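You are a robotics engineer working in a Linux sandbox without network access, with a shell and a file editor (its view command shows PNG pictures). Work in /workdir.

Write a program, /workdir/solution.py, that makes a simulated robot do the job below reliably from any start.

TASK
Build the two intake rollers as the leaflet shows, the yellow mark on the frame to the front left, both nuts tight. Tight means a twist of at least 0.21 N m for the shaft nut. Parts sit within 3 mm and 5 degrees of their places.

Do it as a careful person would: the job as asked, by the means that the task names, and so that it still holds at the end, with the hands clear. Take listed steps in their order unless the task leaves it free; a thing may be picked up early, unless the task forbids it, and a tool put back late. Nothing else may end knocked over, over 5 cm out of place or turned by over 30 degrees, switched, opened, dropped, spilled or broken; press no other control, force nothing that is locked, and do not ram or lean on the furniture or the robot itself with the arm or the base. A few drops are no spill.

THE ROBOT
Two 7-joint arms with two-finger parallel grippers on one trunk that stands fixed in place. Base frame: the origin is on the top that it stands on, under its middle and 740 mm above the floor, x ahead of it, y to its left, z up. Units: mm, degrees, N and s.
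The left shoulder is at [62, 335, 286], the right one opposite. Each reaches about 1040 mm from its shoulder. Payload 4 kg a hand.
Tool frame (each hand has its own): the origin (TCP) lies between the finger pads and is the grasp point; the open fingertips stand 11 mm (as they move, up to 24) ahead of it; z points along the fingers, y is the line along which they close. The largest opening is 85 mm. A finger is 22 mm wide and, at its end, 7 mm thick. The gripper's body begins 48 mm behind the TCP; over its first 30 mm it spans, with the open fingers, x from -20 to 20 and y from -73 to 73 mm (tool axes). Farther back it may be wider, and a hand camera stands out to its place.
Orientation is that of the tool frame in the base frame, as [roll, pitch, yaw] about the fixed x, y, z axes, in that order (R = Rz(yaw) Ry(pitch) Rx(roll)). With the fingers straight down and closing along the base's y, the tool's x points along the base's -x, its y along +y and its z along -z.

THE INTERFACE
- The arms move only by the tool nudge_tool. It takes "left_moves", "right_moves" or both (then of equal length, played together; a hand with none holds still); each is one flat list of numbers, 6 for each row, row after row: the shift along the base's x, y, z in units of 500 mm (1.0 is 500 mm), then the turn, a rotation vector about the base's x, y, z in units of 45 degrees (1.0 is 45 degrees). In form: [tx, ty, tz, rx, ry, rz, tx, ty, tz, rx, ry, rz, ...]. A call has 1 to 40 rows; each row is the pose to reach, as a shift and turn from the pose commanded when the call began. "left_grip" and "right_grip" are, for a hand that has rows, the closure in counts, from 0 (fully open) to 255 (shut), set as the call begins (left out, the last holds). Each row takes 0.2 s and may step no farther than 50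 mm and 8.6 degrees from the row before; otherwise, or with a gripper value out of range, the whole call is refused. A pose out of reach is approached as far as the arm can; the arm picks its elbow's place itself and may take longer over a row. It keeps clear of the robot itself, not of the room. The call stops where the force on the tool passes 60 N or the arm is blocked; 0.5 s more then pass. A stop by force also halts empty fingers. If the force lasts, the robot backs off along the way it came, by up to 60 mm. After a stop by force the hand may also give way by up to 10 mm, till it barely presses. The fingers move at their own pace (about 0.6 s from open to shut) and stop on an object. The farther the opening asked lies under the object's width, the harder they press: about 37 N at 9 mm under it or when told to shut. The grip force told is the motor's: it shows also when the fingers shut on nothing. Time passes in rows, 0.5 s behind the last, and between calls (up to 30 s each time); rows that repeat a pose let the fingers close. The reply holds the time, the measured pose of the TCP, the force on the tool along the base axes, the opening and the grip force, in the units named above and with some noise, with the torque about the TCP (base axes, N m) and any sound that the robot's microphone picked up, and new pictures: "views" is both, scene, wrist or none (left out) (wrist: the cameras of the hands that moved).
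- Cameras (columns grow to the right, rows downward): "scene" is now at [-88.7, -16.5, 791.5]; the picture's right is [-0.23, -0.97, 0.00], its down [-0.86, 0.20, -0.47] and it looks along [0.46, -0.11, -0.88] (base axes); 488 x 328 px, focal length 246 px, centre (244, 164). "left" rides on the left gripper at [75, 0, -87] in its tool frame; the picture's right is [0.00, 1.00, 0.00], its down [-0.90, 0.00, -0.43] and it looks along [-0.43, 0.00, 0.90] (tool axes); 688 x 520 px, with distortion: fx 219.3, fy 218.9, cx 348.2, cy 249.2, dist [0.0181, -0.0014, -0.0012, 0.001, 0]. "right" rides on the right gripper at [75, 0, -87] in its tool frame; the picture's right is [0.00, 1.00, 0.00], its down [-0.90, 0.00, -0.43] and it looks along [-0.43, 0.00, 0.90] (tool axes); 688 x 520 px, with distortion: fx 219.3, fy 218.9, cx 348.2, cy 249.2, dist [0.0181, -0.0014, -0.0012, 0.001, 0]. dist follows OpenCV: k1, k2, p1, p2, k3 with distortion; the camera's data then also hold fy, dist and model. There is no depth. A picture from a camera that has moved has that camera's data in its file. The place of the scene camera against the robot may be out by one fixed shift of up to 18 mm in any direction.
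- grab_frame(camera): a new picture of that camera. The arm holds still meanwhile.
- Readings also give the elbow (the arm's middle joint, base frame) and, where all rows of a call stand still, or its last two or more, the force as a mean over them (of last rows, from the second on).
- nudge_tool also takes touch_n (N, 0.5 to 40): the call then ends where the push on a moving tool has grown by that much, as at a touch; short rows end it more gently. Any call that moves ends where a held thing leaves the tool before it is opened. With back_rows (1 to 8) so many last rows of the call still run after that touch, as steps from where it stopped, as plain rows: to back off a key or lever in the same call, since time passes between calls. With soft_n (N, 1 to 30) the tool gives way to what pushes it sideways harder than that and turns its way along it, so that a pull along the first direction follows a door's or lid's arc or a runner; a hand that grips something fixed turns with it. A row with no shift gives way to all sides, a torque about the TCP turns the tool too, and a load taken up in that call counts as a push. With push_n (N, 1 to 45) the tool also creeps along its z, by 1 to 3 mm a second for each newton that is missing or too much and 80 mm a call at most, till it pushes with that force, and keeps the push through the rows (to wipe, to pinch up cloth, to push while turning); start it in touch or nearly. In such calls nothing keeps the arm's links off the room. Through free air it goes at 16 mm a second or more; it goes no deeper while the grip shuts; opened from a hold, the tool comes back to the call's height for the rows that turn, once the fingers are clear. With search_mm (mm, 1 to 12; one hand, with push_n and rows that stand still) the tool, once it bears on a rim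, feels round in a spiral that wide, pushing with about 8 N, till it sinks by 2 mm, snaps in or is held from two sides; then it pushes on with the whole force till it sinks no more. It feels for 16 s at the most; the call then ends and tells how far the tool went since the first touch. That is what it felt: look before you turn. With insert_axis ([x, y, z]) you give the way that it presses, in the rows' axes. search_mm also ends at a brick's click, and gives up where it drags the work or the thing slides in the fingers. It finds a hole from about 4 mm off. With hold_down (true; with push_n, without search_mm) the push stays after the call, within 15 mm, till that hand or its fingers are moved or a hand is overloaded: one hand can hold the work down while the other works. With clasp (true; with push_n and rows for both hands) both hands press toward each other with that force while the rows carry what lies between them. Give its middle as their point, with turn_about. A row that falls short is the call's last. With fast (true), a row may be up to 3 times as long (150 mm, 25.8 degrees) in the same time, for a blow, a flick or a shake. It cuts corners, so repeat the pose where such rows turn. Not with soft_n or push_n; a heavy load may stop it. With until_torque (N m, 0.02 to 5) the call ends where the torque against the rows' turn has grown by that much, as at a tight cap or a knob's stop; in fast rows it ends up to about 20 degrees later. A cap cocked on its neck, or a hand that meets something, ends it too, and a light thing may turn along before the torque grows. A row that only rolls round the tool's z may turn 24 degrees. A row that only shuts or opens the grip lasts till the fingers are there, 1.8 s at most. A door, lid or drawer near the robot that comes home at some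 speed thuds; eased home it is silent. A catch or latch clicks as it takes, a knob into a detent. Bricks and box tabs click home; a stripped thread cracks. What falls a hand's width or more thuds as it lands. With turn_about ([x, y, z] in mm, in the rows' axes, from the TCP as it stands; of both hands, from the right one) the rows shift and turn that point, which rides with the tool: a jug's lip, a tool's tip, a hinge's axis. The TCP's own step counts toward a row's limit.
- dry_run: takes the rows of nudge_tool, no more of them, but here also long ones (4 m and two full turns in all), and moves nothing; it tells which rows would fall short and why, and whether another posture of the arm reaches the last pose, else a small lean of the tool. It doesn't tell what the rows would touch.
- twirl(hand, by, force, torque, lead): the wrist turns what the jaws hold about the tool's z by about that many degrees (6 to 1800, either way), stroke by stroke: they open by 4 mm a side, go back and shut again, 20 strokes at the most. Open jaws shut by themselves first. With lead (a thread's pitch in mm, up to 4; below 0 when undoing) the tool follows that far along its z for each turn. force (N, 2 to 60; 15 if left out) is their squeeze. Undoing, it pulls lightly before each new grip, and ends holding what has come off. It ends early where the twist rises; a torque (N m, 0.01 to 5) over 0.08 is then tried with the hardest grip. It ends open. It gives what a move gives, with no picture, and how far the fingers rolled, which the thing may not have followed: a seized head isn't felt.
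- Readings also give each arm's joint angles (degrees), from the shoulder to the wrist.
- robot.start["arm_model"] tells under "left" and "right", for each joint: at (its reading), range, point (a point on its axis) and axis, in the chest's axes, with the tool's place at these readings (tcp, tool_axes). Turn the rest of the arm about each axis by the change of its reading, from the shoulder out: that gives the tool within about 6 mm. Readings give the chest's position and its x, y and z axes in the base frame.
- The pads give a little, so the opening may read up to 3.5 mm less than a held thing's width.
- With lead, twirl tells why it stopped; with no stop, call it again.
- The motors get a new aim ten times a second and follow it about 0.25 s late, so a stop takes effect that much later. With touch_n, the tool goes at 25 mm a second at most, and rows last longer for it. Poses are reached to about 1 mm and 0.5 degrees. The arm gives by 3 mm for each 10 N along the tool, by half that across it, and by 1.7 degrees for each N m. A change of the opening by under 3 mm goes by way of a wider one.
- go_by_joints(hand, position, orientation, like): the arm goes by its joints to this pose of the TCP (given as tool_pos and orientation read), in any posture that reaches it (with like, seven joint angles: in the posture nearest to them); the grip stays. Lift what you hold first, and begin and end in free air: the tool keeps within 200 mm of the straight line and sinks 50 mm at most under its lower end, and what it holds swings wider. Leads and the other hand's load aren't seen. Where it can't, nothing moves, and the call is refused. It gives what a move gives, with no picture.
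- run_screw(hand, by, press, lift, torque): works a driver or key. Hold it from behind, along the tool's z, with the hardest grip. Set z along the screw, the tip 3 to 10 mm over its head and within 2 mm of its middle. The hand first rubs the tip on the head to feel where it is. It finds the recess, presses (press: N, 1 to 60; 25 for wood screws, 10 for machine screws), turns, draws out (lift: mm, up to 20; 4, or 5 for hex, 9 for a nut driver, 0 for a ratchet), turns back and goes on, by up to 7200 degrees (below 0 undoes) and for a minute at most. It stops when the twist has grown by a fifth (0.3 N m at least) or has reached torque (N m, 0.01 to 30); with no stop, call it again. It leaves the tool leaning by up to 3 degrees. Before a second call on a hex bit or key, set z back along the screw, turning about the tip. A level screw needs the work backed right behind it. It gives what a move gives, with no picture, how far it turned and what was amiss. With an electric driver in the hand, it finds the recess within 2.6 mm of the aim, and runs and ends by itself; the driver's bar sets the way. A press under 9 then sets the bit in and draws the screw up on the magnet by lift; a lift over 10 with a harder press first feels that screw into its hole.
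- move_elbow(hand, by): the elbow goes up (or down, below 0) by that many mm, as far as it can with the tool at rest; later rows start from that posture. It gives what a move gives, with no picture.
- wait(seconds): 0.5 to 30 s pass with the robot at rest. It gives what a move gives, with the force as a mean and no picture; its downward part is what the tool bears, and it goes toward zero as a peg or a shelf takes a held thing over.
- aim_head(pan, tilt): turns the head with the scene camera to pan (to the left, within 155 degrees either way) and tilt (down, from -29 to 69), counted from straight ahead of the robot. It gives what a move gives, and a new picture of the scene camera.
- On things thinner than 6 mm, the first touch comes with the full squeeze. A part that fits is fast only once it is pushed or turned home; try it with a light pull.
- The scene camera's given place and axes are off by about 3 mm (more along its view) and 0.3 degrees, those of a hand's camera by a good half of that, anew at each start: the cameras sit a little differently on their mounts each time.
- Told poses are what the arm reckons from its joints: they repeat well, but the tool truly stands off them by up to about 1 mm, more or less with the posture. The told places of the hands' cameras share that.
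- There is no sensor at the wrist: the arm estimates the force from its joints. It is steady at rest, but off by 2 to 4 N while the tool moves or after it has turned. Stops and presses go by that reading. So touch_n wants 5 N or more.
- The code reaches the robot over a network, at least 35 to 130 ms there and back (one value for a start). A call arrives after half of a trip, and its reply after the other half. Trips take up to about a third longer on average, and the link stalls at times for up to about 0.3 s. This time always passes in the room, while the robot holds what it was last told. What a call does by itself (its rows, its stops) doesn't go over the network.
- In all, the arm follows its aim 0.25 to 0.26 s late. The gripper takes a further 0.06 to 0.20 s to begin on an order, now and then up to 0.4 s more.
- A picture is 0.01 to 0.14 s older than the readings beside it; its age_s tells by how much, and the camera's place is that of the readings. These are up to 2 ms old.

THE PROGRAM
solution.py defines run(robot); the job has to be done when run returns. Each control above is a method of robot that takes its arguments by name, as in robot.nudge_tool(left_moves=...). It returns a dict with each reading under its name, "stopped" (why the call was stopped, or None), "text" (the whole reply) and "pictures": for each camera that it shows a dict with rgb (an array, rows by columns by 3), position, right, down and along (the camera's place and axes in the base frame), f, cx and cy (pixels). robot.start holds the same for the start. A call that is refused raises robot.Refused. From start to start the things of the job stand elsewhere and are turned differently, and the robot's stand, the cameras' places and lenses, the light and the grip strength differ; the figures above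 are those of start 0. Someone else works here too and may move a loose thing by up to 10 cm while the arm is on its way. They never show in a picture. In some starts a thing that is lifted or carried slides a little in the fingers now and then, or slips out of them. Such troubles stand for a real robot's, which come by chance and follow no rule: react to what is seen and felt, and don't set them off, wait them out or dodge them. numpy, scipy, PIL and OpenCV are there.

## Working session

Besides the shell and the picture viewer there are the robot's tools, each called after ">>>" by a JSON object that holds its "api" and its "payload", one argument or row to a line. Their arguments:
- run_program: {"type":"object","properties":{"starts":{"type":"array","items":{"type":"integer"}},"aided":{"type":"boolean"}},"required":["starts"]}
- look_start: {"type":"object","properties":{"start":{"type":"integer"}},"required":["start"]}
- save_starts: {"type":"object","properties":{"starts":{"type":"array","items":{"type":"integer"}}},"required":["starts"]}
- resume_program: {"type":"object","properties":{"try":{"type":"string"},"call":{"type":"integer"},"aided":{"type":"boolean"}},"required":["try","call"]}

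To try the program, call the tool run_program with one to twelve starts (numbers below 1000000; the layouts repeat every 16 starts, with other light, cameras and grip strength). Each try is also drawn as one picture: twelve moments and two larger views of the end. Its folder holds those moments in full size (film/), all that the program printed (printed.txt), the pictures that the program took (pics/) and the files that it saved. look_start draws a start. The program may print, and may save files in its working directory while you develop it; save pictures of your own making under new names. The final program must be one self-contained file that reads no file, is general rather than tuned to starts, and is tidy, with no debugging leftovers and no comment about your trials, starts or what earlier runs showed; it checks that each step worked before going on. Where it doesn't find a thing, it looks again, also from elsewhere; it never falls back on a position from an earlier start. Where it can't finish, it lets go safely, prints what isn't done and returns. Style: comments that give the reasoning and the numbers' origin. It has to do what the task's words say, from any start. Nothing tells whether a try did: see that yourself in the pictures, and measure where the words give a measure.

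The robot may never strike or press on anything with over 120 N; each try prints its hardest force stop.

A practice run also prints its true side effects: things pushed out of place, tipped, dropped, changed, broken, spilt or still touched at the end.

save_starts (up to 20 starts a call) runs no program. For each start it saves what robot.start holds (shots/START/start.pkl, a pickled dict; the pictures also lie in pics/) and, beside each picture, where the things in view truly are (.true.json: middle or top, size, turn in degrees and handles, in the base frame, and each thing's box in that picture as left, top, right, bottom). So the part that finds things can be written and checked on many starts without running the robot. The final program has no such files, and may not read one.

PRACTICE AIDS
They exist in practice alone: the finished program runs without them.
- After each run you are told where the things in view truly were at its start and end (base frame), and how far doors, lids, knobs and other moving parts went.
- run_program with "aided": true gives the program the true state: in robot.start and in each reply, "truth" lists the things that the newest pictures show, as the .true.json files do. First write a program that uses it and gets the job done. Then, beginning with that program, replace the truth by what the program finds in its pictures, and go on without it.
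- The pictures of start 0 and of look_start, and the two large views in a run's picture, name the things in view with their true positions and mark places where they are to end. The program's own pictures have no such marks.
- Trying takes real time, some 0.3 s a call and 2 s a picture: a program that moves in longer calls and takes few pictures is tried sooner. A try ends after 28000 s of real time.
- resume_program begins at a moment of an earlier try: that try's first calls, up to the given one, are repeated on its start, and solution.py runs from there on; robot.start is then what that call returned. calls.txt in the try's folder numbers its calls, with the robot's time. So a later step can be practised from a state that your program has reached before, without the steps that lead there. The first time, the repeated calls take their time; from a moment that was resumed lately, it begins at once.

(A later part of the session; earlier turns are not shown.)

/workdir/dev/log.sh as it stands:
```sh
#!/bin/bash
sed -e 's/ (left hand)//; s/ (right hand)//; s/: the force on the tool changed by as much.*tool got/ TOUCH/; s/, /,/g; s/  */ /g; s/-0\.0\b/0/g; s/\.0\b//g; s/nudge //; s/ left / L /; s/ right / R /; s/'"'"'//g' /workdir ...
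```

```bash
cd /workdir/dev; ./log.sh 029_start12 > /tmp/l12.txt; n=$(grep -n "TROUBLE" /tmp/l12.txt | sed -n 1p | cut -d: -f1); sed -n "$((n-8)),$((n+10))p" /tmp/l12.txt | cut -c1-250; echo; n=$(grep -n "TROUBLE" /tmp/l12.txt | sed -n 2p | cut -d: -f1); sed -n "$((n-32)),$((n+40))p" /tmp/l12.txt | cut -c1-250
```

```text
#150 pic right
#151 t292 R 3 [-25.2 75.8 0.9 -0.1 0 0.2] -> [506.3 -122.1 99.7] F [-0.4 -0.6 -0.9] op 64.30
#152 pic right
board [0 0] 0.74
found ((orange [505.6 -118.6 21.5] 0.00 28.73 1.01))
travel R [507 -122.8 38.5] cost 0.00 [0] () [3 34 0 87 -38 74 121] [3 52 0 94 -46 55 139]
#153 t296 R 2 [0.7 -0.7 -21.2 0.2 0.1 -0.1] {right_grip: 62} -> [506.5 -122.6 77.3] F [0.6 -0.3 -2.1] op 64.30
#154 t298 R 9 [0.5 -0.2 -38.8 0.1 -0.1 0.2] {touch_n: 8} -> [508.7 -121.6 47.1] F [-1.2 -2.1 0.2] op 64.30 stopped in row 9 TOUCH
== TROUBLE orange a finger met something on the way down
#155 t301 R 11 [0 0 180.9 0 0 0] -> [507.6 -122 228.2] F [-0.7 -1.1 -0.5] op 64.30
travel R [522.7 -174.5 216.6] cost 32.00 [0] (2) [10 31 0 81 -15 74 115] [10 32 0 82 -15 72 116]
#156 t303 R 5 [15.1 -52.5 -0.2 -21 -9.4 12] -> [523.7 -174.6 228] F [-1 0.9 1.2] op 64.30
#157 t304 R 2 [-1 0.1 -11.4 0 0 -0.3] {right_grip: 0} -> [522 -174.7 216.2] F [-0.5 0.4 1.5] op 85.20
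#158 pic right
board [0.1 -0.1] 0.94
found ((orange [549.1 -79.4 21.5] 0.00 33.40 0.96) (short [540.7 -215.3 10.6] 90.00 43.31 0.92))
travel R [551.4 -83.2 38.5] cost 0.00 [0] (2 2) [8 45 0 66 -35 86 120] [8 60 0 74 -38 68 133]
#159 t310 R 2 [0 0 11.8 0 0 0] -> [521.9 -174.4 228.6] F [-1.2 -0.1 -0.2] op 85.20
#160 t311 R 5 [29.5 91.2 -0.6 19.9 11.5 0.2] -> [551.1 -83.4 227.9] F [-0.7 -0.4 0.3] op 85.20

held orange [-7.2 -0.2 16.4] moved [0.4 0.3 -0.2] [0 0 -0.1] 0.79
tip shares (0.94 0.92 0.46 0.72)
tip [0.3 0.6 0]
#307 t562 L 5 [0.3 0 -19.1 0 0.1 0] {touch_n: 8} -> [526.2 40.4 184.1] F [-0.6 1.2 -1] op 50.40
#308 t564 L 7 [-0.3 0.1 -17.2 0 0.1 0] {touch_n: 6} -> [526.1 40.3 166.6] F [-0.3 -0.7 -1.2] op 50.40
entry [0 -0.2] -7.30 [-0.3 -0.7 -1.2]
#309 t567 L 9 [0 0 -36.5 0 0 0] {touch_n: 10} -> [526 40.6 131.2] F [1.6 0.6 4] op 50.40
seat 1.10 [1.6 0.6 4]
#310 t568 L 2 [0 0 0 0 0 0] {left_grip: 72} -> [525.8 40.6 130] F [2.2 0.3 1.1] op 61.20
#311 t569 L 3 [0 0 30 0 0 0] -> [525.9 40.3 160.6] F [1.2 -0.3 -0.1] op 61.20
#312 t571 L 5 [0 0 67.4 0 0 0] -> [525.9 40.2 227.9] F [2.7 -0.1 0.9] op 61.20
== checkpoint 312 (6 6) clock 570.70 real 1021
travel L [237.1 -343.6 29] cost 58.00 [0] (1 1 1) [66 54 0 40 -21 80 -105] [66 64 0 55 -25 57 -94]
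#313 t574 go_by L -> [732.3 -222 401.4] F [0.9 -1 1] op 61.20 [-0.2 0 -0.2 -0.1 0.3 -0.3 -0.3]
#314 t578 go_by L -> [729.1 -267.6 360.2] F [0 1.6 1.3] op 61.20 [0.4 -0.1 1.4 0.1 -2.2 -0.4 1.2]
#315 t582 go_by L -> [237 -343.4 227.9] F [1.2 1.2 0.3] op 61.20 [-0.2 -0.3 -0.4 0.5 0.4 -0.5 0]
#316 t584 L 6 [-60.3 -52.6 -138.9 0.1 0.1 -0.1] {left_grip: 148} -> [176.9 -396.2 89.5] F [-0.1 0.6 -0.1] op 36.00
#317 pic left
#318 t585 L 3 [60.2 52.6 -0.5 -0.1 0.1 0] -> [237.1 -343.2 89.2] F [-0.2 1.3 0.5] op 36.00
#319 pic left
board [-1.9 -1] 0.63
found ((plate [233.4 -255 26] 0.00 44.95 1.00) (short [234 -349.1 10.6] 90.00 9.58 0.92))
travel L [238.6 -345.3 29] cost 58.00 [0] () [66 55 0 37 -21 82 -104] [66 65 0 53 -25 58 -93]
#320 t587 L 2 [1.5 -2.1 -20.2 -0.1 -0.2 -1.4] {left_grip: 148} -> [238.1 -345.6 68.3] F [0.2 1.1 0] op 36.00
#321 t590 L 9 [0.5 0.3 -39.3 -0.1 -0.2 0.2] {touch_n: 8} -> [238.9 -345.1 29] F [0.2 -0.4 0.2] op 36.00
#322 t591 L 2 [0 0 0 0 0 0] {left_grip: 220} -> [238.9 -345 28.9] F [0 0 0.4] op 21.20
#323 t592 L 5 [-0.3 -0.3 60.1 0 0.3 0.1] -> [238 -345.2 89.5] F [-0.1 -0.3 -0.6] op 21.20
#324 pic left
held short [1.6 0.6 17.5] moved [1.5 0.4 1.5] [0 0 0] 0.89
travel L [642.6 151 35.2] cost 0.00 [0] (2 1) [-9 67 0 66 -60 81 134] [-9 73 0 64 -60 79 137]
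#325 t595 L 5 [0 0 138.5 0 0 0] -> [238.4 -345.4 228.1] F [-0.1 -0.4 1] op 21.20
#326 t606 go_by L -> [596.4 20.8 148.5] F [3.1 1.5 0.5] op 21.20 [14.4 -20.5 -6 21.6 3.5 -30.5 -17.7] stops so far: 1,the hardest at 62 N stopped: the force on the tool passed its limit at 62 N (the readings are from after the stop); the commanded po
== TROUBLE short the arm was stopped: stopped: the force on the tool passed its limit at 62 N (the readings are from after the stop); the commanded pose is now the measured one
#327 t608 L 5 [0 0 79.5 0 0 0] -> [593.6 17.4 227.4] F [1.2 0.5 -1.2] op 21.20 stops so far: 1,the hardest at 62 N
#328 pic left
held short [0.5 -0.2 17.7] moved [0.8 0.6 -0.9] [-0.3 0 0] 0.95
travel L [635.1 150.1 35.2] cost 0.00 [0] (1) [-30 62 -35 96 -59 37 138] [-30 70 -35 94 -60 35 144]
#329 t610 go_by L -> [628.2 88 148.7] F [0.8 -2.9 -1.2] op 21.20 [15.8 -12 10.6 -3.7 3.1 4.3 -18] stops so far: 2,the hardest at 72 N stopped: the force on the tool passed its limit at 72 N (the readings are from after the stop); the commanded pose i
== TROUBLE short the arm was stopped: stopped: the force on the tool passed its limit at 72 N (the readings are from after the stop); the commanded pose is now the measured one
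#330 t612 L 5 [0 0 79.3 0 0 0] -> [629.5 90.7 228] F [3.4 -2.1 -0.8] op 21.20 stops so far: 2,the hardest at 72 N
#331 pic left
held short [0.7 0 17.8] moved [-0.1 -0.2 0.1] [0 0 0] 0.96
travel L [341.1 -147.5 35.2] cost 0.00 [0] (1 1) [89 55 0 100 78 64 -152] [89 63 0 98 81 63 -159]
#332 t620 go_by L -> [527.3 -131.6 444.8] F [0.2 -1.5 -0.2] op 21.20 [0 0.4 0.2 -0.7 -0.5 0.5 0.5] stops so far: 2,the hardest at 72 N
#333 t629 go_by L -> [341.3 -147.5 95.1] F [1.8 -1.6 0] op 21.20 [0.1 -0.1 0.5 0.2 0.2 -0.6 -0.1] stops so far: 2,the hardest at 72 N
#334 t630 L 2 [-0.2 0 0.1 0.1 -0.1 0.2] -> [340.6 -147.4 96.1] F [1.4 -0.8 -0.8] op 21.20 stops so far: 2,the hardest at 72 N
#335 t634 L 14 [0.5 -0.1 -61.9 -0.3 0 -0.3] {touch_n: 8} -> [341.7 -147.3 33.4] F [-0.5 -0.1 -0.1] op 21.20 stops so far: 2,the hardest at 72 N
#336 t635 L 2 [0 0 0 0 0 0] {left_grip: 157} -> [341.7 -147.2 33.5] F [-0.9 0.1 -0.1] op 32.50 stops so far: 2,the hardest at 72 N
#337 t636 L 3 [0 0 30 0 0 0] -> [341.1 -147.8 63.5] F [-0.6 -0.8 0.8] op 32.50 stops so far: 2,the hardest at 72 N
travel L [351.4 -148.7 40.6] cost 0.00 [0] () [79 37 0 82 42 68 -109] [79 54 0 89 52 51 -129]
#338 t639 L 5 [-68 -17.5 37.1 -2.4 23.8 11.9] {left_grip: 148} -> [273 -165.1 101.1] F [-1.1 2.1 -0.6] op 35.20 stops so far: 2,the hardest at 72 N
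#339 pic left
#340 t641 L 4 [78.4 16.4 -0.5 -0.1 0.2 0.2] -> [352.3 -148.5 100.4] F [-1.2 0.1 1.1] op 35.20 stops so far: 2,the hardest at 72 N
#341 pic left
board [-0.6 0.6] 0.29
found ((short [350.8 -147.9 18.4] 0.00 59.42 0.90))
travel L [344.9 -150.5 40.6] cost 0.00 [0] () [79 42 0 72 38 79 -115] [79 57 0 80 43 61 -130]
#342 t644 L 3 [-7.4 -2 -19.8 0.1 0.1 11.9] {left_grip: 148} -> [344.3 -150.2 80.3] F [0.4 0.2 0.9] op 35.20 stops so far: 2,the hardest at 72 N
#343 t647 L 9 [0.6 -0.3 -39.7 -0.2 -0.1 -0.1] {touch_n: 8} -> [345.3 -150.7 40.4] F [-0.3 0.7 -0.7] op 35.20 stops so far: 2,the hardest at 72 N
#344 t648 L 2 [0 0 0 0 0 0] {left_grip: 220} -> [345.4 -150.7 40.6] F [-0.8 1 -0.6] op 21.20 stops so far: 2,the hardest at 72 N
#345 t650 L 5 [-0.5 0.2 60 0.3 -0.2 -0.1] -> [344.3 -150.8 101.3] F [-0.4 -0.3 -0.8] op 21.20 stops so far: 2,the hardest at 72 N
#346 pic left
held short [-8.1 0.2 21.5] moved [0.7 0.1 0.3] [-0.1 0.2 -0.1] 0.98
travel L [440.8 -45.8 165.2] cost 0.00 [15.5] (1 2 2) [65 40 0 77 38 78 -117] [65 44 0 81 39 71 -123]
#347 t651 go_by L -> [371.8 -104.2 100.4] F [-0.1 -1.2 -0.5] op 21.20 [0.6 0 1.4 -0.2 -1 -0.3 0.8] stops so far: 2,the hardest at 72 N
#348 t653 L 5 [0.1 0.5 127.6 0 0.1 -0.1] -> [371.6 -103.1 228.6] F [-1.5 -1.5 0.7] op 21.20 stops so far: 2,the hardest at 72 N
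#349 t655 L 4 [69.2 57.3 -0.6 0 0 -0.1] -> [440.9 -46.2 226.7] F [-1.3 -0.2 -0.2] op 21.20 stops so far: 2,the hardest at 72 N
#350 t656 L 3 [-0.1 0.4 -22.4 -0.1 0 0.4] -> [440.7 -45.4 204.1] F [0.5 -0.8 -1.3] op 21.20 stops so far: 2,the hardest at 72 N
#351 pic left
held short [-7.8 0.2 21.5] moved [0.1 0.1 0.1] [0.1 -0.1 0] 0.98
tip shares (0.25 0.25 0.24 0.24)
tip None
#352 t658 L 3 [0 0 23.9 0 0 0] -> [441 -45.5 227.8] F [-1.1 -0.4 -0.8] op 21.20 stops so far: 2,the hardest at 72 N
```

View /workdir/runs/029_start12/film.png

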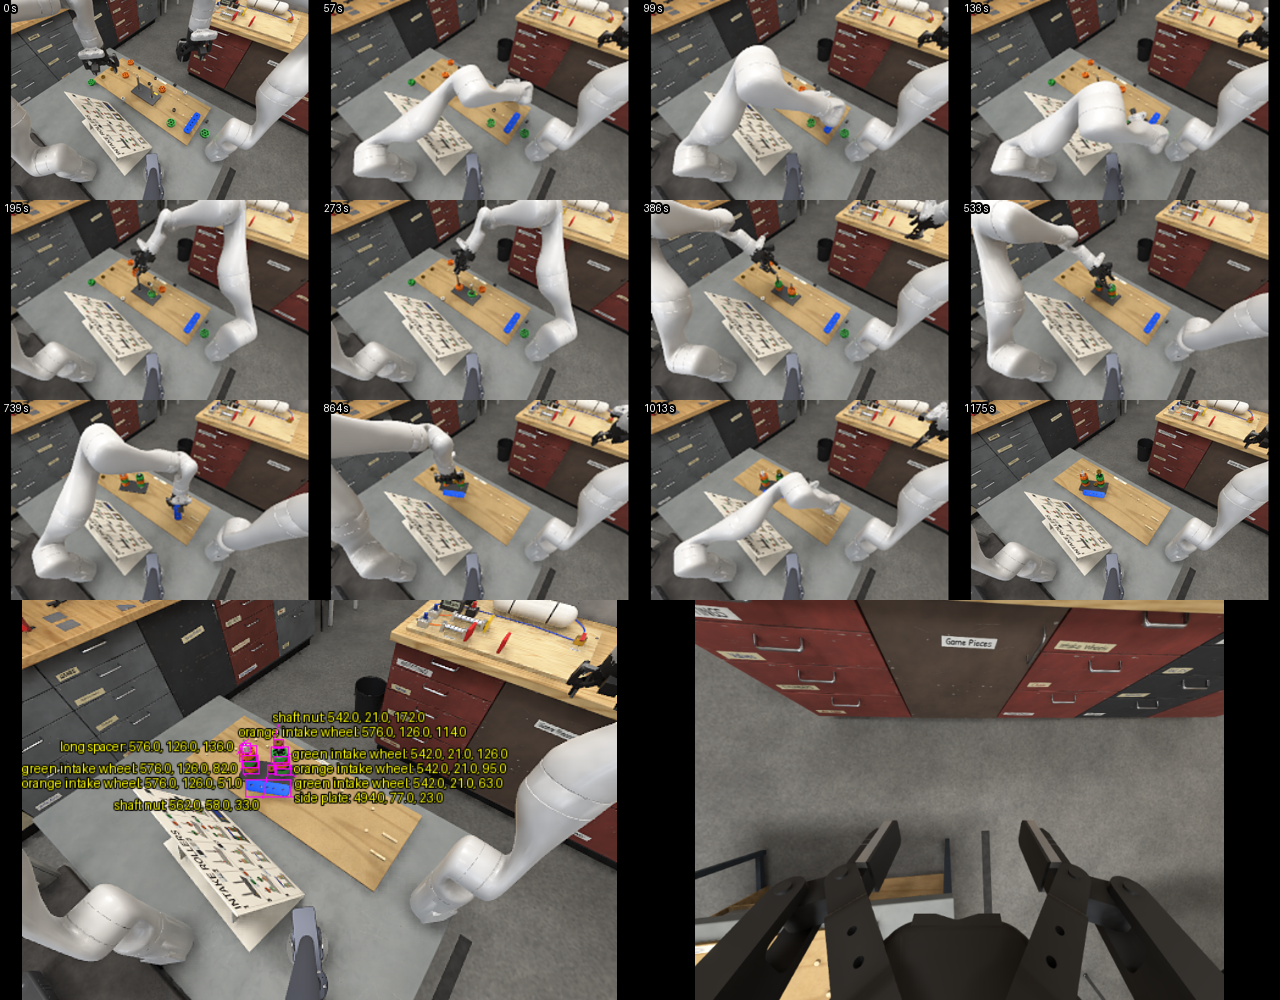

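```bash
cd /workdir && ls && wc -l src/*.py
```

```text
dev
pics
runs
shots
solution.py
src
src_021
src_025
start0
   130 src/a_geom.py
   201 src/b_view.py
   141 src/c_fixed.py
    95 src/d_shape.py
   443 src/e_bench.py
   241 src/f_arm.py
   338 src/g_plan.py
   535 src/h_build.py
  2124 total
```

```bash
cd /workdir && cat src/g_plan.py
```

```text
# ---------------------------------------------------------------------------------------------------------------------
# Choosing a hand, a posture and a way there
# ---------------------------------------------------------------------------------------------------------------------

HOVER = 60.0            # over a grasp: the fingers clear all loose parts, and the camera sees 0.8 mm a pixel


class Visit:
    """Something to do at a pose (work), reached straight from above by way of hover and top.

    cost weighs it against others, in seconds of travel. The fingers go from opening to shut there. part is the one to
    be taken; yaw is that of a held part against the frame.
    """

    def __init__(self, work, opening, shut, cost=0.0, part=None, hover=HOVER, top=TRAVEL_Z, yaw=0.0):
        self.work, self.opening, self.shut, self.cost, self.part, self.yaw = work, opening, shut, cost, part, yaw
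        self.hover = shifted(work, UP * hover)
        self.top = shifted(work, UP * max(hover, top - work[2, 3]))
        self.column = np.array([self.top, (self.top + self.hover) / 2, self.hover, shifted(work, UP * hover / 2),
                                shifted(work, UP * hover / 7), work])


class Plan:
    """A visit with the arm that makes it, its joints down the column, and where the other arm is parked meanwhile.
    The way there holds tool poses to go to straight, and postures to go to by the joints."""

    def __init__(self, arm, visit, joints, way, parked):
        self.arm, self.visit, self.joints, self.way, self.parked = arm, visit, joints, way, parked


class Planner:
    """Keeps the arms clear of the table's things and of each other. One arm works while the other is parked."""

    def __init__(self, bench, arms):
        self.bench, self.arms = bench, arms
        self.last = None        # the plan last followed
        self.shunned = []       # plans that went wrong

    def other(self, arm):
        return self.arms[arm is self.arms[0]]

    def room(self, balls, but=None):
        """Least room of some balls (the last but one axis) to the ground, and to everything that stands on it."""
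        flat = balls.reshape(-1, 5)
        points = flat[:, :3]
        ground = np.minimum(points[:, 2], box_distance(apply(inverse(self.bench.board), points), BOARD_HALF, BOARD_TOP))
        things = [self.bench.leaflet_distance(points), post_distance(points, POLE_RADIUS, 900, POLE)]
        # The robot keeps its hands 11 mm from its arms' bases.
        things += [post_distance(points, BASE_RADIUS + 11, SHOULDER[2], SHOULDER[:2] * (1, side)) for side in (1, -1)]
        things = np.min(things, 0)
        low = points[:, 2] - flat[:, 3] < TIP_Z + 30
        things[low] = np.minimum(things[low], self.bench.fixture_distance(points[low]))
        low = points[:, 2] - flat[:, 3] < 80
        for part in self.bench.parts:
            if part is not but:
                things[low] = np.minimum(things[low], part.distance(points[low]))
        return [((room - flat[:, 3]) / flat[:, 4]).reshape(balls.shape[:-1]).min(-1) for room in (ground, things)]

    def hand_costs(self, visits):
        """What the nearness of things adds to each visit. Poses are known to about 1 mm."""
        costs = np.zeros(len(visits))
        for key in {(visit.opening, visit.shut, visit.part) for visit in visits}:
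            group = [i for i, visit in enumerate(visits) if (visit.opening, visit.shut, visit.part) == key]
            columns = np.array([visits[i].column for i in group])
            balls = [placed(hand_balls(key[0]), columns.reshape(-1, 4, 4)).reshape(len(group), -1, 5)]
            balls += [placed(hand_balls(opening), columns[:, -1]) for opening in (key[1], (key[0] + key[1]) / 2)]
            ground, things = self.room(np.concatenate(balls, 1), key[2])
            costs[group] = 60 * np.maximum(1.8 - ground, 0) + 20 * ramp(things, 6, 1) + 60 * np.maximum(1 - things, 0)
        return costs

    def is_free(self, arm, postures, hand, other_posture, need):
        """Whether the whole arm has that much room in each posture, the other arm and itself included."""
        balls = arm_balls(arm.side, postures, hand)
        if min(room.min() for room in self.room(balls[:, 3:])) < need:
            return False
        others = arm_balls(-arm.side, other_posture, self.other(arm).balls())
        for mine, theirs, gap in ((balls, others[:, others[0, :, 3] > 12], 12), (balls[:, 16:], balls[:, :8], 6)):
            apart = np.linalg.norm(mine[:, :, None, :3] - theirs[:, None, :, :3], axis=-1)
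            if (apart - mine[:, :, None, 3] - theirs[:, None, :, 3]).min() < gap:
                return False
        return True

    def route(self, arm, start, goal, other_posture):
        """Postures that lead from start to goal, straight or over the top; None if all ways are barred."""
        def raised(joints, by):
            return np.clip(joints - np.array([0, by, 0, 0, 0, 0, 0]), JOINT_LOW + 5, JOINT_HIGH - 5)

        def straightened(joints):
            return np.minimum(joints, (180, 15, 180, 85, 180, 180, 180)) * (1, 1, 1, 1, 1, 0.5, 1)

        ways = [[]] + [[raised((start + goal) / 2, by)] for by in (12, 25)] + [[straightened((start + goal) / 2)]]
        ways += [[raised(start, by), raised(goal, by)] for by in (15, 30)] + [[straightened(start), straightened(goal)]]
        for way in ways:
            stops = [start] + [wrist_bent(joints) for joints in way] + [goal]
            lines = [np.linspace(a, b, int(np.abs(b - a).max() / 3) + 4) for a, b in zip(stops, stops[1:])]
            path = np.vstack(lines)
            # The ends were checked as visits. In between, the simple arm model is off by some 10 mm.
            away = np.minimum(np.abs(path - start).max(1), np.abs(path - goal).max(1))
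            padded = arm.balls() + (0, 0, 0, 14, 0)
            if all(not rows.any() or self.is_free(arm, path[rows], hand, other_posture, 1)
                   for rows, hand in ((away > 15, padded), ((away > 4) & (away <= 15), arm.balls()))):
                return [leg for line in lines for leg in self.legs(arm, line)]
        return None

    def legs(self, arm, line):
        """Split a line of postures till go_by_joints takes each piece as it is: it leaves a way on which the tool
        strays 200 mm from the straight line or sinks 50 mm under its ends. No piece ends with the wrist straight,
        where a pose no longer tells the posture."""
        places = forward(arm.side, line)[2][:, :3, 3]
        stray = np.linalg.norm(places - np.linspace(places[0], places[-1], len(line)), axis=1).max()
        cuts = [i for i in range(1, len(line) - 1) if abs(line[i, 5]) > 20]
        if not cuts or (stray < 160 and places[:, 2].min() > min(places[0, 2], places[-1, 2]) - 30):
            return [line[-1]]
        cut = min(cuts, key=lambda i: abs(i - len(line) / 2))
        return self.legs(arm, line[:cut + 1]) + self.legs(arm, line[cut:])

    @staticmethod
    def rests(arm):
        """Folded high over its own side of the table or swung back, the nearer first. The wrist stays much as it is."""
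        wrist = np.clip(arm.joints[4:], (-160, -55, -160), (160, 55, 160))
        swings = sorted((-50, -130), key=lambda angle: abs(angle - arm.joints[0]))
        return [wrist_bent(np.r_[angle, 15, 0, 85, wrist]) for angle in swings]

    def postures(self, arm, visits):
        """For each way to bend the arm: the joint angles down each visit's column, and what they cost. With a load,
        go_by_joints won't take the wrist through straight."""
        columns = np.array([visit.column for visit in visits])
        for swivel, flip in product((0, -35, 35, -70, 70), [np.sign(arm.joints[5])] if arm.load else (1, -1)):
            joints = backward(arm.side, columns.reshape(-1, 4, 4), swivel, flip).reshape(len(visits), -1, 7)
            margin = np.minimum(joints - JOINT_LOW, JOINT_HIGH - joints).min((1, 2))
            bent = np.abs(joints[..., 5]).min(1)        # a straight wrist is singular
            sweep = np.ptp(joints, axis=1).max(1)
            costs = 15 * ramp(margin, 25, 7) + 12 * ramp(bent, 35, 14) + sweep / 20 + abs(swivel) / 12
            for plan in self.shunned:
                costs += 25 * (plan.arm is arm) * ramp(np.abs(joints[:, -1] - plan.joints[-1]).max(1), 50, 15)
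                costs += 15 * ramp(np.abs(columns[:, -1] - plan.visit.work)[:, :3, :3].max((1, 2)), 0.5, 0.2)
            yield joints, np.where((margin > 7) & (bent > 14) & (sweep < 80), costs, np.inf)

    def is_near(self, arm, targets, opening=None, parked=None, need=1.0):
        """Whether the tool can go straight from pose to pose with the arm bent the way it is."""
        now = arm.joints
        tools = np.vstack([between(a, b, 4 + int(np.linalg.norm((b - a)[:3, 3]) / 10))
                           for a, b in zip([arm.tool] + targets, targets)])
        path = backward(arm.side, tools, now[2], np.sign(now[5]))
        parked = self.other(arm).joints if parked is None else parked
        return (np.abs(path - now).max() < 70 and within_range(path)
                and self.is_free(arm, path, arm.balls(opening), parked, need))

    def risen(self, arm):
        """The way straight up toward the travel height as far as there is room, and the posture at its end."""
        for share in (1.0, 0.6, 0.3):
            top = shifted(arm.tool, UP * share * (TRAVEL_Z - arm.tool[2, 3]))
            if top[2, 3] > arm.tool[2, 3] + 5 and self.is_near(arm, [top], need=-2):
                here, there = backward(arm.side, np.array([arm.tool, top]), arm.joints[2], np.sign(arm.joints[5]))
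                return [top], arm.joints + wrap(there - here)
        return [], arm.joints

    def choose(self, arms, visits, onward=None):
        """The cheapest plan for one of the visits. onward gives, for each arm, the ends of the carry to the shaft."""
        costs = self.hand_costs(visits) + [visit.cost for visit in visits]
        visits, costs = [visit for visit, cost in zip(visits, costs) if cost < 250], costs[costs < 250]
        options = []
        for arm in arms if visits else []:
            if onward:
                ends, extra, azimuths = onward[arm]
                extra = extra + np.array([self.mismatch(visit, azimuths) for visit in visits])
            for joints, strain in self.postures(arm, visits):
                far = np.abs(joints[:, 2] - arm.joints).max(1)
                total = costs + strain + far / JOINT_SPEED + 8 * ramp(far, 20, 35)
                if onward:      # a long carry counts double: a part that slips on the way may be lost
                    carry = np.abs(joints[:, :1] - ends).max(2) * 2 / JOINT_SPEED + extra
                    total += carry.min(1, initial=np.inf, where=joints[:, :1, 5] * ends[:, 5] > 0)
                options += [(total[i], arm, visits[i], joints[i]) for i in np.flatnonzero(np.isfinite(total))]
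        risen = {arm: self.risen(arm) for arm in arms}
        for _, arm, visit, joints in sorted(options, key=lambda option: option[0])[:400]:
            for parked in self.rests(self.other(arm)):
                if self.is_free(arm, joints, hand_balls(visit.opening)[-7:], parked, 0):
                    way = self.way_to(arm, visit, joints, parked, *risen[arm])
                    if way is not None:
                        return Plan(arm, visit, joints, way, parked)
        raise Trouble('no hand finds a clear way to it')

    def mismatch(self, visit, azimuths):
        """Cost of arriving at the shaft at each azimuth after a grip: a wheel's hexagon fits only every 60 degrees."""
        turned = yaw_of(visit.part.pose) + azimuths - yaw_of(visit.work) - yaw_of(self.bench.frame)
        return 30.0 * (visit.part.kind in WHEELS) * (np.abs(wrap(turned - 30, 60)) > 6.5)

    def way_to(self, arm, visit, joints, parked, rise, start):
        """Nothing if the hand is over the visit already; else up and across, straight if the posture changes little."""
        far, bent = np.linalg.norm((visit.hover - arm.tool)[:3, 3]), np.abs(joints[2] - arm.joints).max()
        if far < 40 and bent < 45 and (far < 6 and bent < 8 or self.is_near(arm, [visit.hover], visit.opening, parked)):
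            return []
        low = arm.load and arm.tool[2, 3] < CARRY_Z + 40 and self.low_way(arm, visit.top, joints[0], parked)
        if low:
            return low
        change = np.abs(joints[0] - start)
        if change.max() < 45 and change[2] < 20 and self.is_near(arm, rise + [visit.top], None, parked, 3):
            return rise + [visit.top]
        legs = self.route(arm, start, joints[0], parked)
        return legs and rise + legs

    def low_way(self, arm, top, goal, parked):
        """A part that falls from the travel height can bounce 200 mm, and the table ends just beyond the board. So it
        is carried straight and low, and raised as near its goal as there is room. None if nowhere."""
        here = arm.tool
        around = [polar(radius, np.arange(0, 360, 20)) for radius in (90, 130, 180)]
        asides = np.vstack([(0, 0), (here - top)[:2, 3], *around])
        costs = np.linalg.norm(top[:2, 3] + asides - here[:2, 3], axis=1) + 2 * np.linalg.norm(asides, axis=1)
        for aside in asides[np.argsort(costs)]:
            high = shifted(top, (*aside, 0))
            low = shifted(high, UP * (CARRY_Z - top[2, 3]))
            # Between stops 150 mm or 45 degrees apart, going by the joints strays by about 10 mm.
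            count = 1 + int(max(np.linalg.norm((low - here)[:3, 3]) / 150, np.abs(goal - arm.joints).max() / 45))
            swivels = np.r_[np.linspace(arm.joints[2], goal[2], count + 1), goal[2], goal[2]]
            stops = np.vstack([backward(arm.side, tool[None], swivel, np.sign(goal[5]))
                               for tool, swivel in zip([here, *between(here, low, count), high, top], swivels)])
            if not within_range(stops[1:]) or np.abs(np.diff(stops, axis=0)).max() > 70:
                continue
            path = np.vstack([np.linspace(a, b, 12) for a, b in zip(stops, stops[1:])])
            gone = np.linalg.norm(forward(arm.side, path)[2][:, :3, 3] - here[:3, 3], axis=1)
            # The hand may start in a tight corner, so the room it asks for grows as it goes.
            if all(self.is_free(arm, path[gone >= far], arm.balls() + (0, 0, 0, far / 3, 0), parked, 1)
                   for far in np.minimum((42, 9), gone.max())):
                return [*stops[1:-2], high, top]
        return None

    def ends(self, arm, visits):
        """(postures, costs, azimuths) of the ways in which an arm could make one of the visits."""
        costs, azimuths = self.hand_costs(visits), [yaw_of(visit.work) for visit in visits]
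        ways = [(joints[:, 0], strain + costs, azimuths) for joints, strain in self.postures(arm, visits)]
        joints, costs, azimuths = (np.concatenate(column) for column in zip(*ways))
        return joints[costs < 100], costs[costs < 100], azimuths[costs < 100]

    def shun(self):
        """Make the arm's posture and the hand's attitude of the last plan dearer."""
        self.shunned.append(self.last)

    def park(self, arm, posture):
        if np.abs(arm.joints - posture)[[1, 3]].max() < 8 and np.linalg.norm(
                arm.tool[:3, 3] - forward(arm.side, posture)[2][0, :3, 3]) < 70:
            return
        rise, start = self.risen(arm)
        legs = self.route(arm, start, posture, self.other(arm).joints)
        if legs is None:
            raise Trouble(f'the {arm.name} arm finds no way to its rest')
        arm.follow(rise + legs)

    def travel(self, plan):
        self.last = plan
        self.park(self.other(plan.arm), plan.parked)
        log('travel', plan.arm.name, plan.visit.work[:3, 3], 'cost', plan.visit.cost, self.hand_costs([plan.visit]), [w.ndim for w in plan.way], plan.joints[0].round(), plan.joints[-1].round())  # DEV
        plan.arm.follow(plan.way)


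# ---------------------------------------------------------------------------------------------------------------------
# Grips
# ---------------------------------------------------------------------------------------------------------------------

BORE_LEAN = 38.0        # the lean at which the camera stands plumb over the lowest corner of the finger pads
LEANS = np.arange(-28, 63, 6)       # at which neither camera nor wrist meets the board
AZIMUTHS = np.arange(0, 360, 12.0)


def face_up(where):
    return where if where[2, 2] >= 0 else where @ pose(rotation=rot_y(180))


def slant(kind, where):
    """How far a part is from the way it goes onto its shaft. Only a nut has a wrong way up."""
    return tilt_of(where if kind == 'nut' else face_up(where))


def width_of(kind):
    return 2 * RADIUS.get(kind, PLATE_HALF[0])


def tool_at(point, azimuth, angle, opening):
    """The tool whose fingertips have their lowest corner (their middle, if plumb) at a point."""
    axes = lean(azimuth, angle)
    return pose(point - axes @ (-PAD_HALF * np.sign(angle), 0, finger_tip(opening)), axes)


def grips_on_face(part):
    """(tool, width across the fingers, cost) for a part that stands on a face or leans."""
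    kind, base, width = part.kind, face_up(part.pose), width_of(part.kind)
    # From the part's lower face to the fingers; higher grips clear pegs and the board's edge but hold less.
    lifts = {'plate': (-4, 2), 'short': (2.5, 5), 'long': (8, 14.5), 'nut': (3.5, 6)}.get(kind, (3, 10.5))
    # Each way is a lean, how far the fingertips stand ahead of the part's middle, and a cost. Where there is no room
    # for the lean that the shaft asks for, any will do to bring the part out into the open.
    azimuths = AZIMUTHS - yaw_of(base)
    ways = [(BORE_LEAN, 0, 60 * (kind == 'nut')), (0, 0, 60 * (kind != 'nut')),
            (15, 0, 60), (-12, 0, 60), (15, -11, 70), (-22, 9, 80), (56, 0, 80), (-16, 17, 90)]
    if kind == 'plate':
        azimuths, ways = (90, -90), [(0, 0, 0)]
    elif slant(kind, part.pose) > 90:
        # The hand can't swing through half a turn at the board, so a nut on its head is first put on its rim.
        lifts, ways = (2, 4.5), [(LEANS[-1], 3, 80), (LEANS[0], -3, 90), (0, 0, 120), (-12, -3, 120), (15, 3, 120)]
    for azimuth, lift, (angle, ahead, cost) in product(azimuths, lifts, ways):
        point = rot_z(azimuth) @ (ahead, 0, lift - HEIGHT[kind] / 2)
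        yield base @ tool_at(point, azimuth, angle, width), width, cost + 15 * (lift > lifts[0])


def grips_on_side(part):
    """The same for a ring on its side. Taken with the camera low and then leant the other way, it comes up onto its
    face. Where there is no room for that, even a grip by its faces will do to bring it out."""
    kind, bore = part.kind, part.pose[:3, 2]
    heading = np.degrees(np.arctan2(bore[1], bore[0]))
    under = min(RADIUS[kind] - 2.1, 14)         # how far the fingers reach below its middle
    quarters = (0, 180, 90, 270) if tilt_of(face_up(part.pose)) > 70 else (0, 180)
    for quarter, angle, aside, lift in product(quarters, (-22, -10, 0, 20, 40), (0, -5, 5), (0, 3)):
        across = HEIGHT[kind] if quarter % 180 else width_of(kind)
        point = part.place + rot_z(heading + quarter) @ (aside - 7 * np.sign(angle), 0, lift - under)
        tool = tool_at(point, heading + quarter, angle, across)
        tilt = release_tilts(kind, inverse(tool) @ part.pose).min()
        yield tool, across, (55 + tilt / 2 if tilt < falls_upright(kind) else 110) + abs(aside) + 2 * lift


def grips(part):
    """All the visits by which a part could be taken. Those that don't leave it ready for its shaft cost more."""
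    tilt = 0 if part.kind == 'plate' else tilt_of(face_up(part.pose))
    doubt = 40 * ramp(part.score, 0.7, 0.4)
    visits = []
    for tool, across, cost in chain(grips_on_face(part) if tilt < 70 else (), grips_on_side(part) if tilt > 30 else ()):
        visits.append(Visit(tool, across + 14, across, cost + doubt, part))
        visits.append(Visit(tool, across + 8, across, cost + doubt + 14, part, top=0))      # for tight corners
    return visits


def release_tilts(kind, held):
    """The slant of a held part at each lean of the hand."""
    return np.array([slant(kind, pose(rotation=lean(0, angle)) @ held) for angle in LEANS])


def falls_upright(kind):
    """A ring let go at a tilt falls onto its face while its middle is over that; 20 degrees are kept in hand."""
    return np.degrees(np.arctan2(width_of(kind), HEIGHT[kind])) - 20
```

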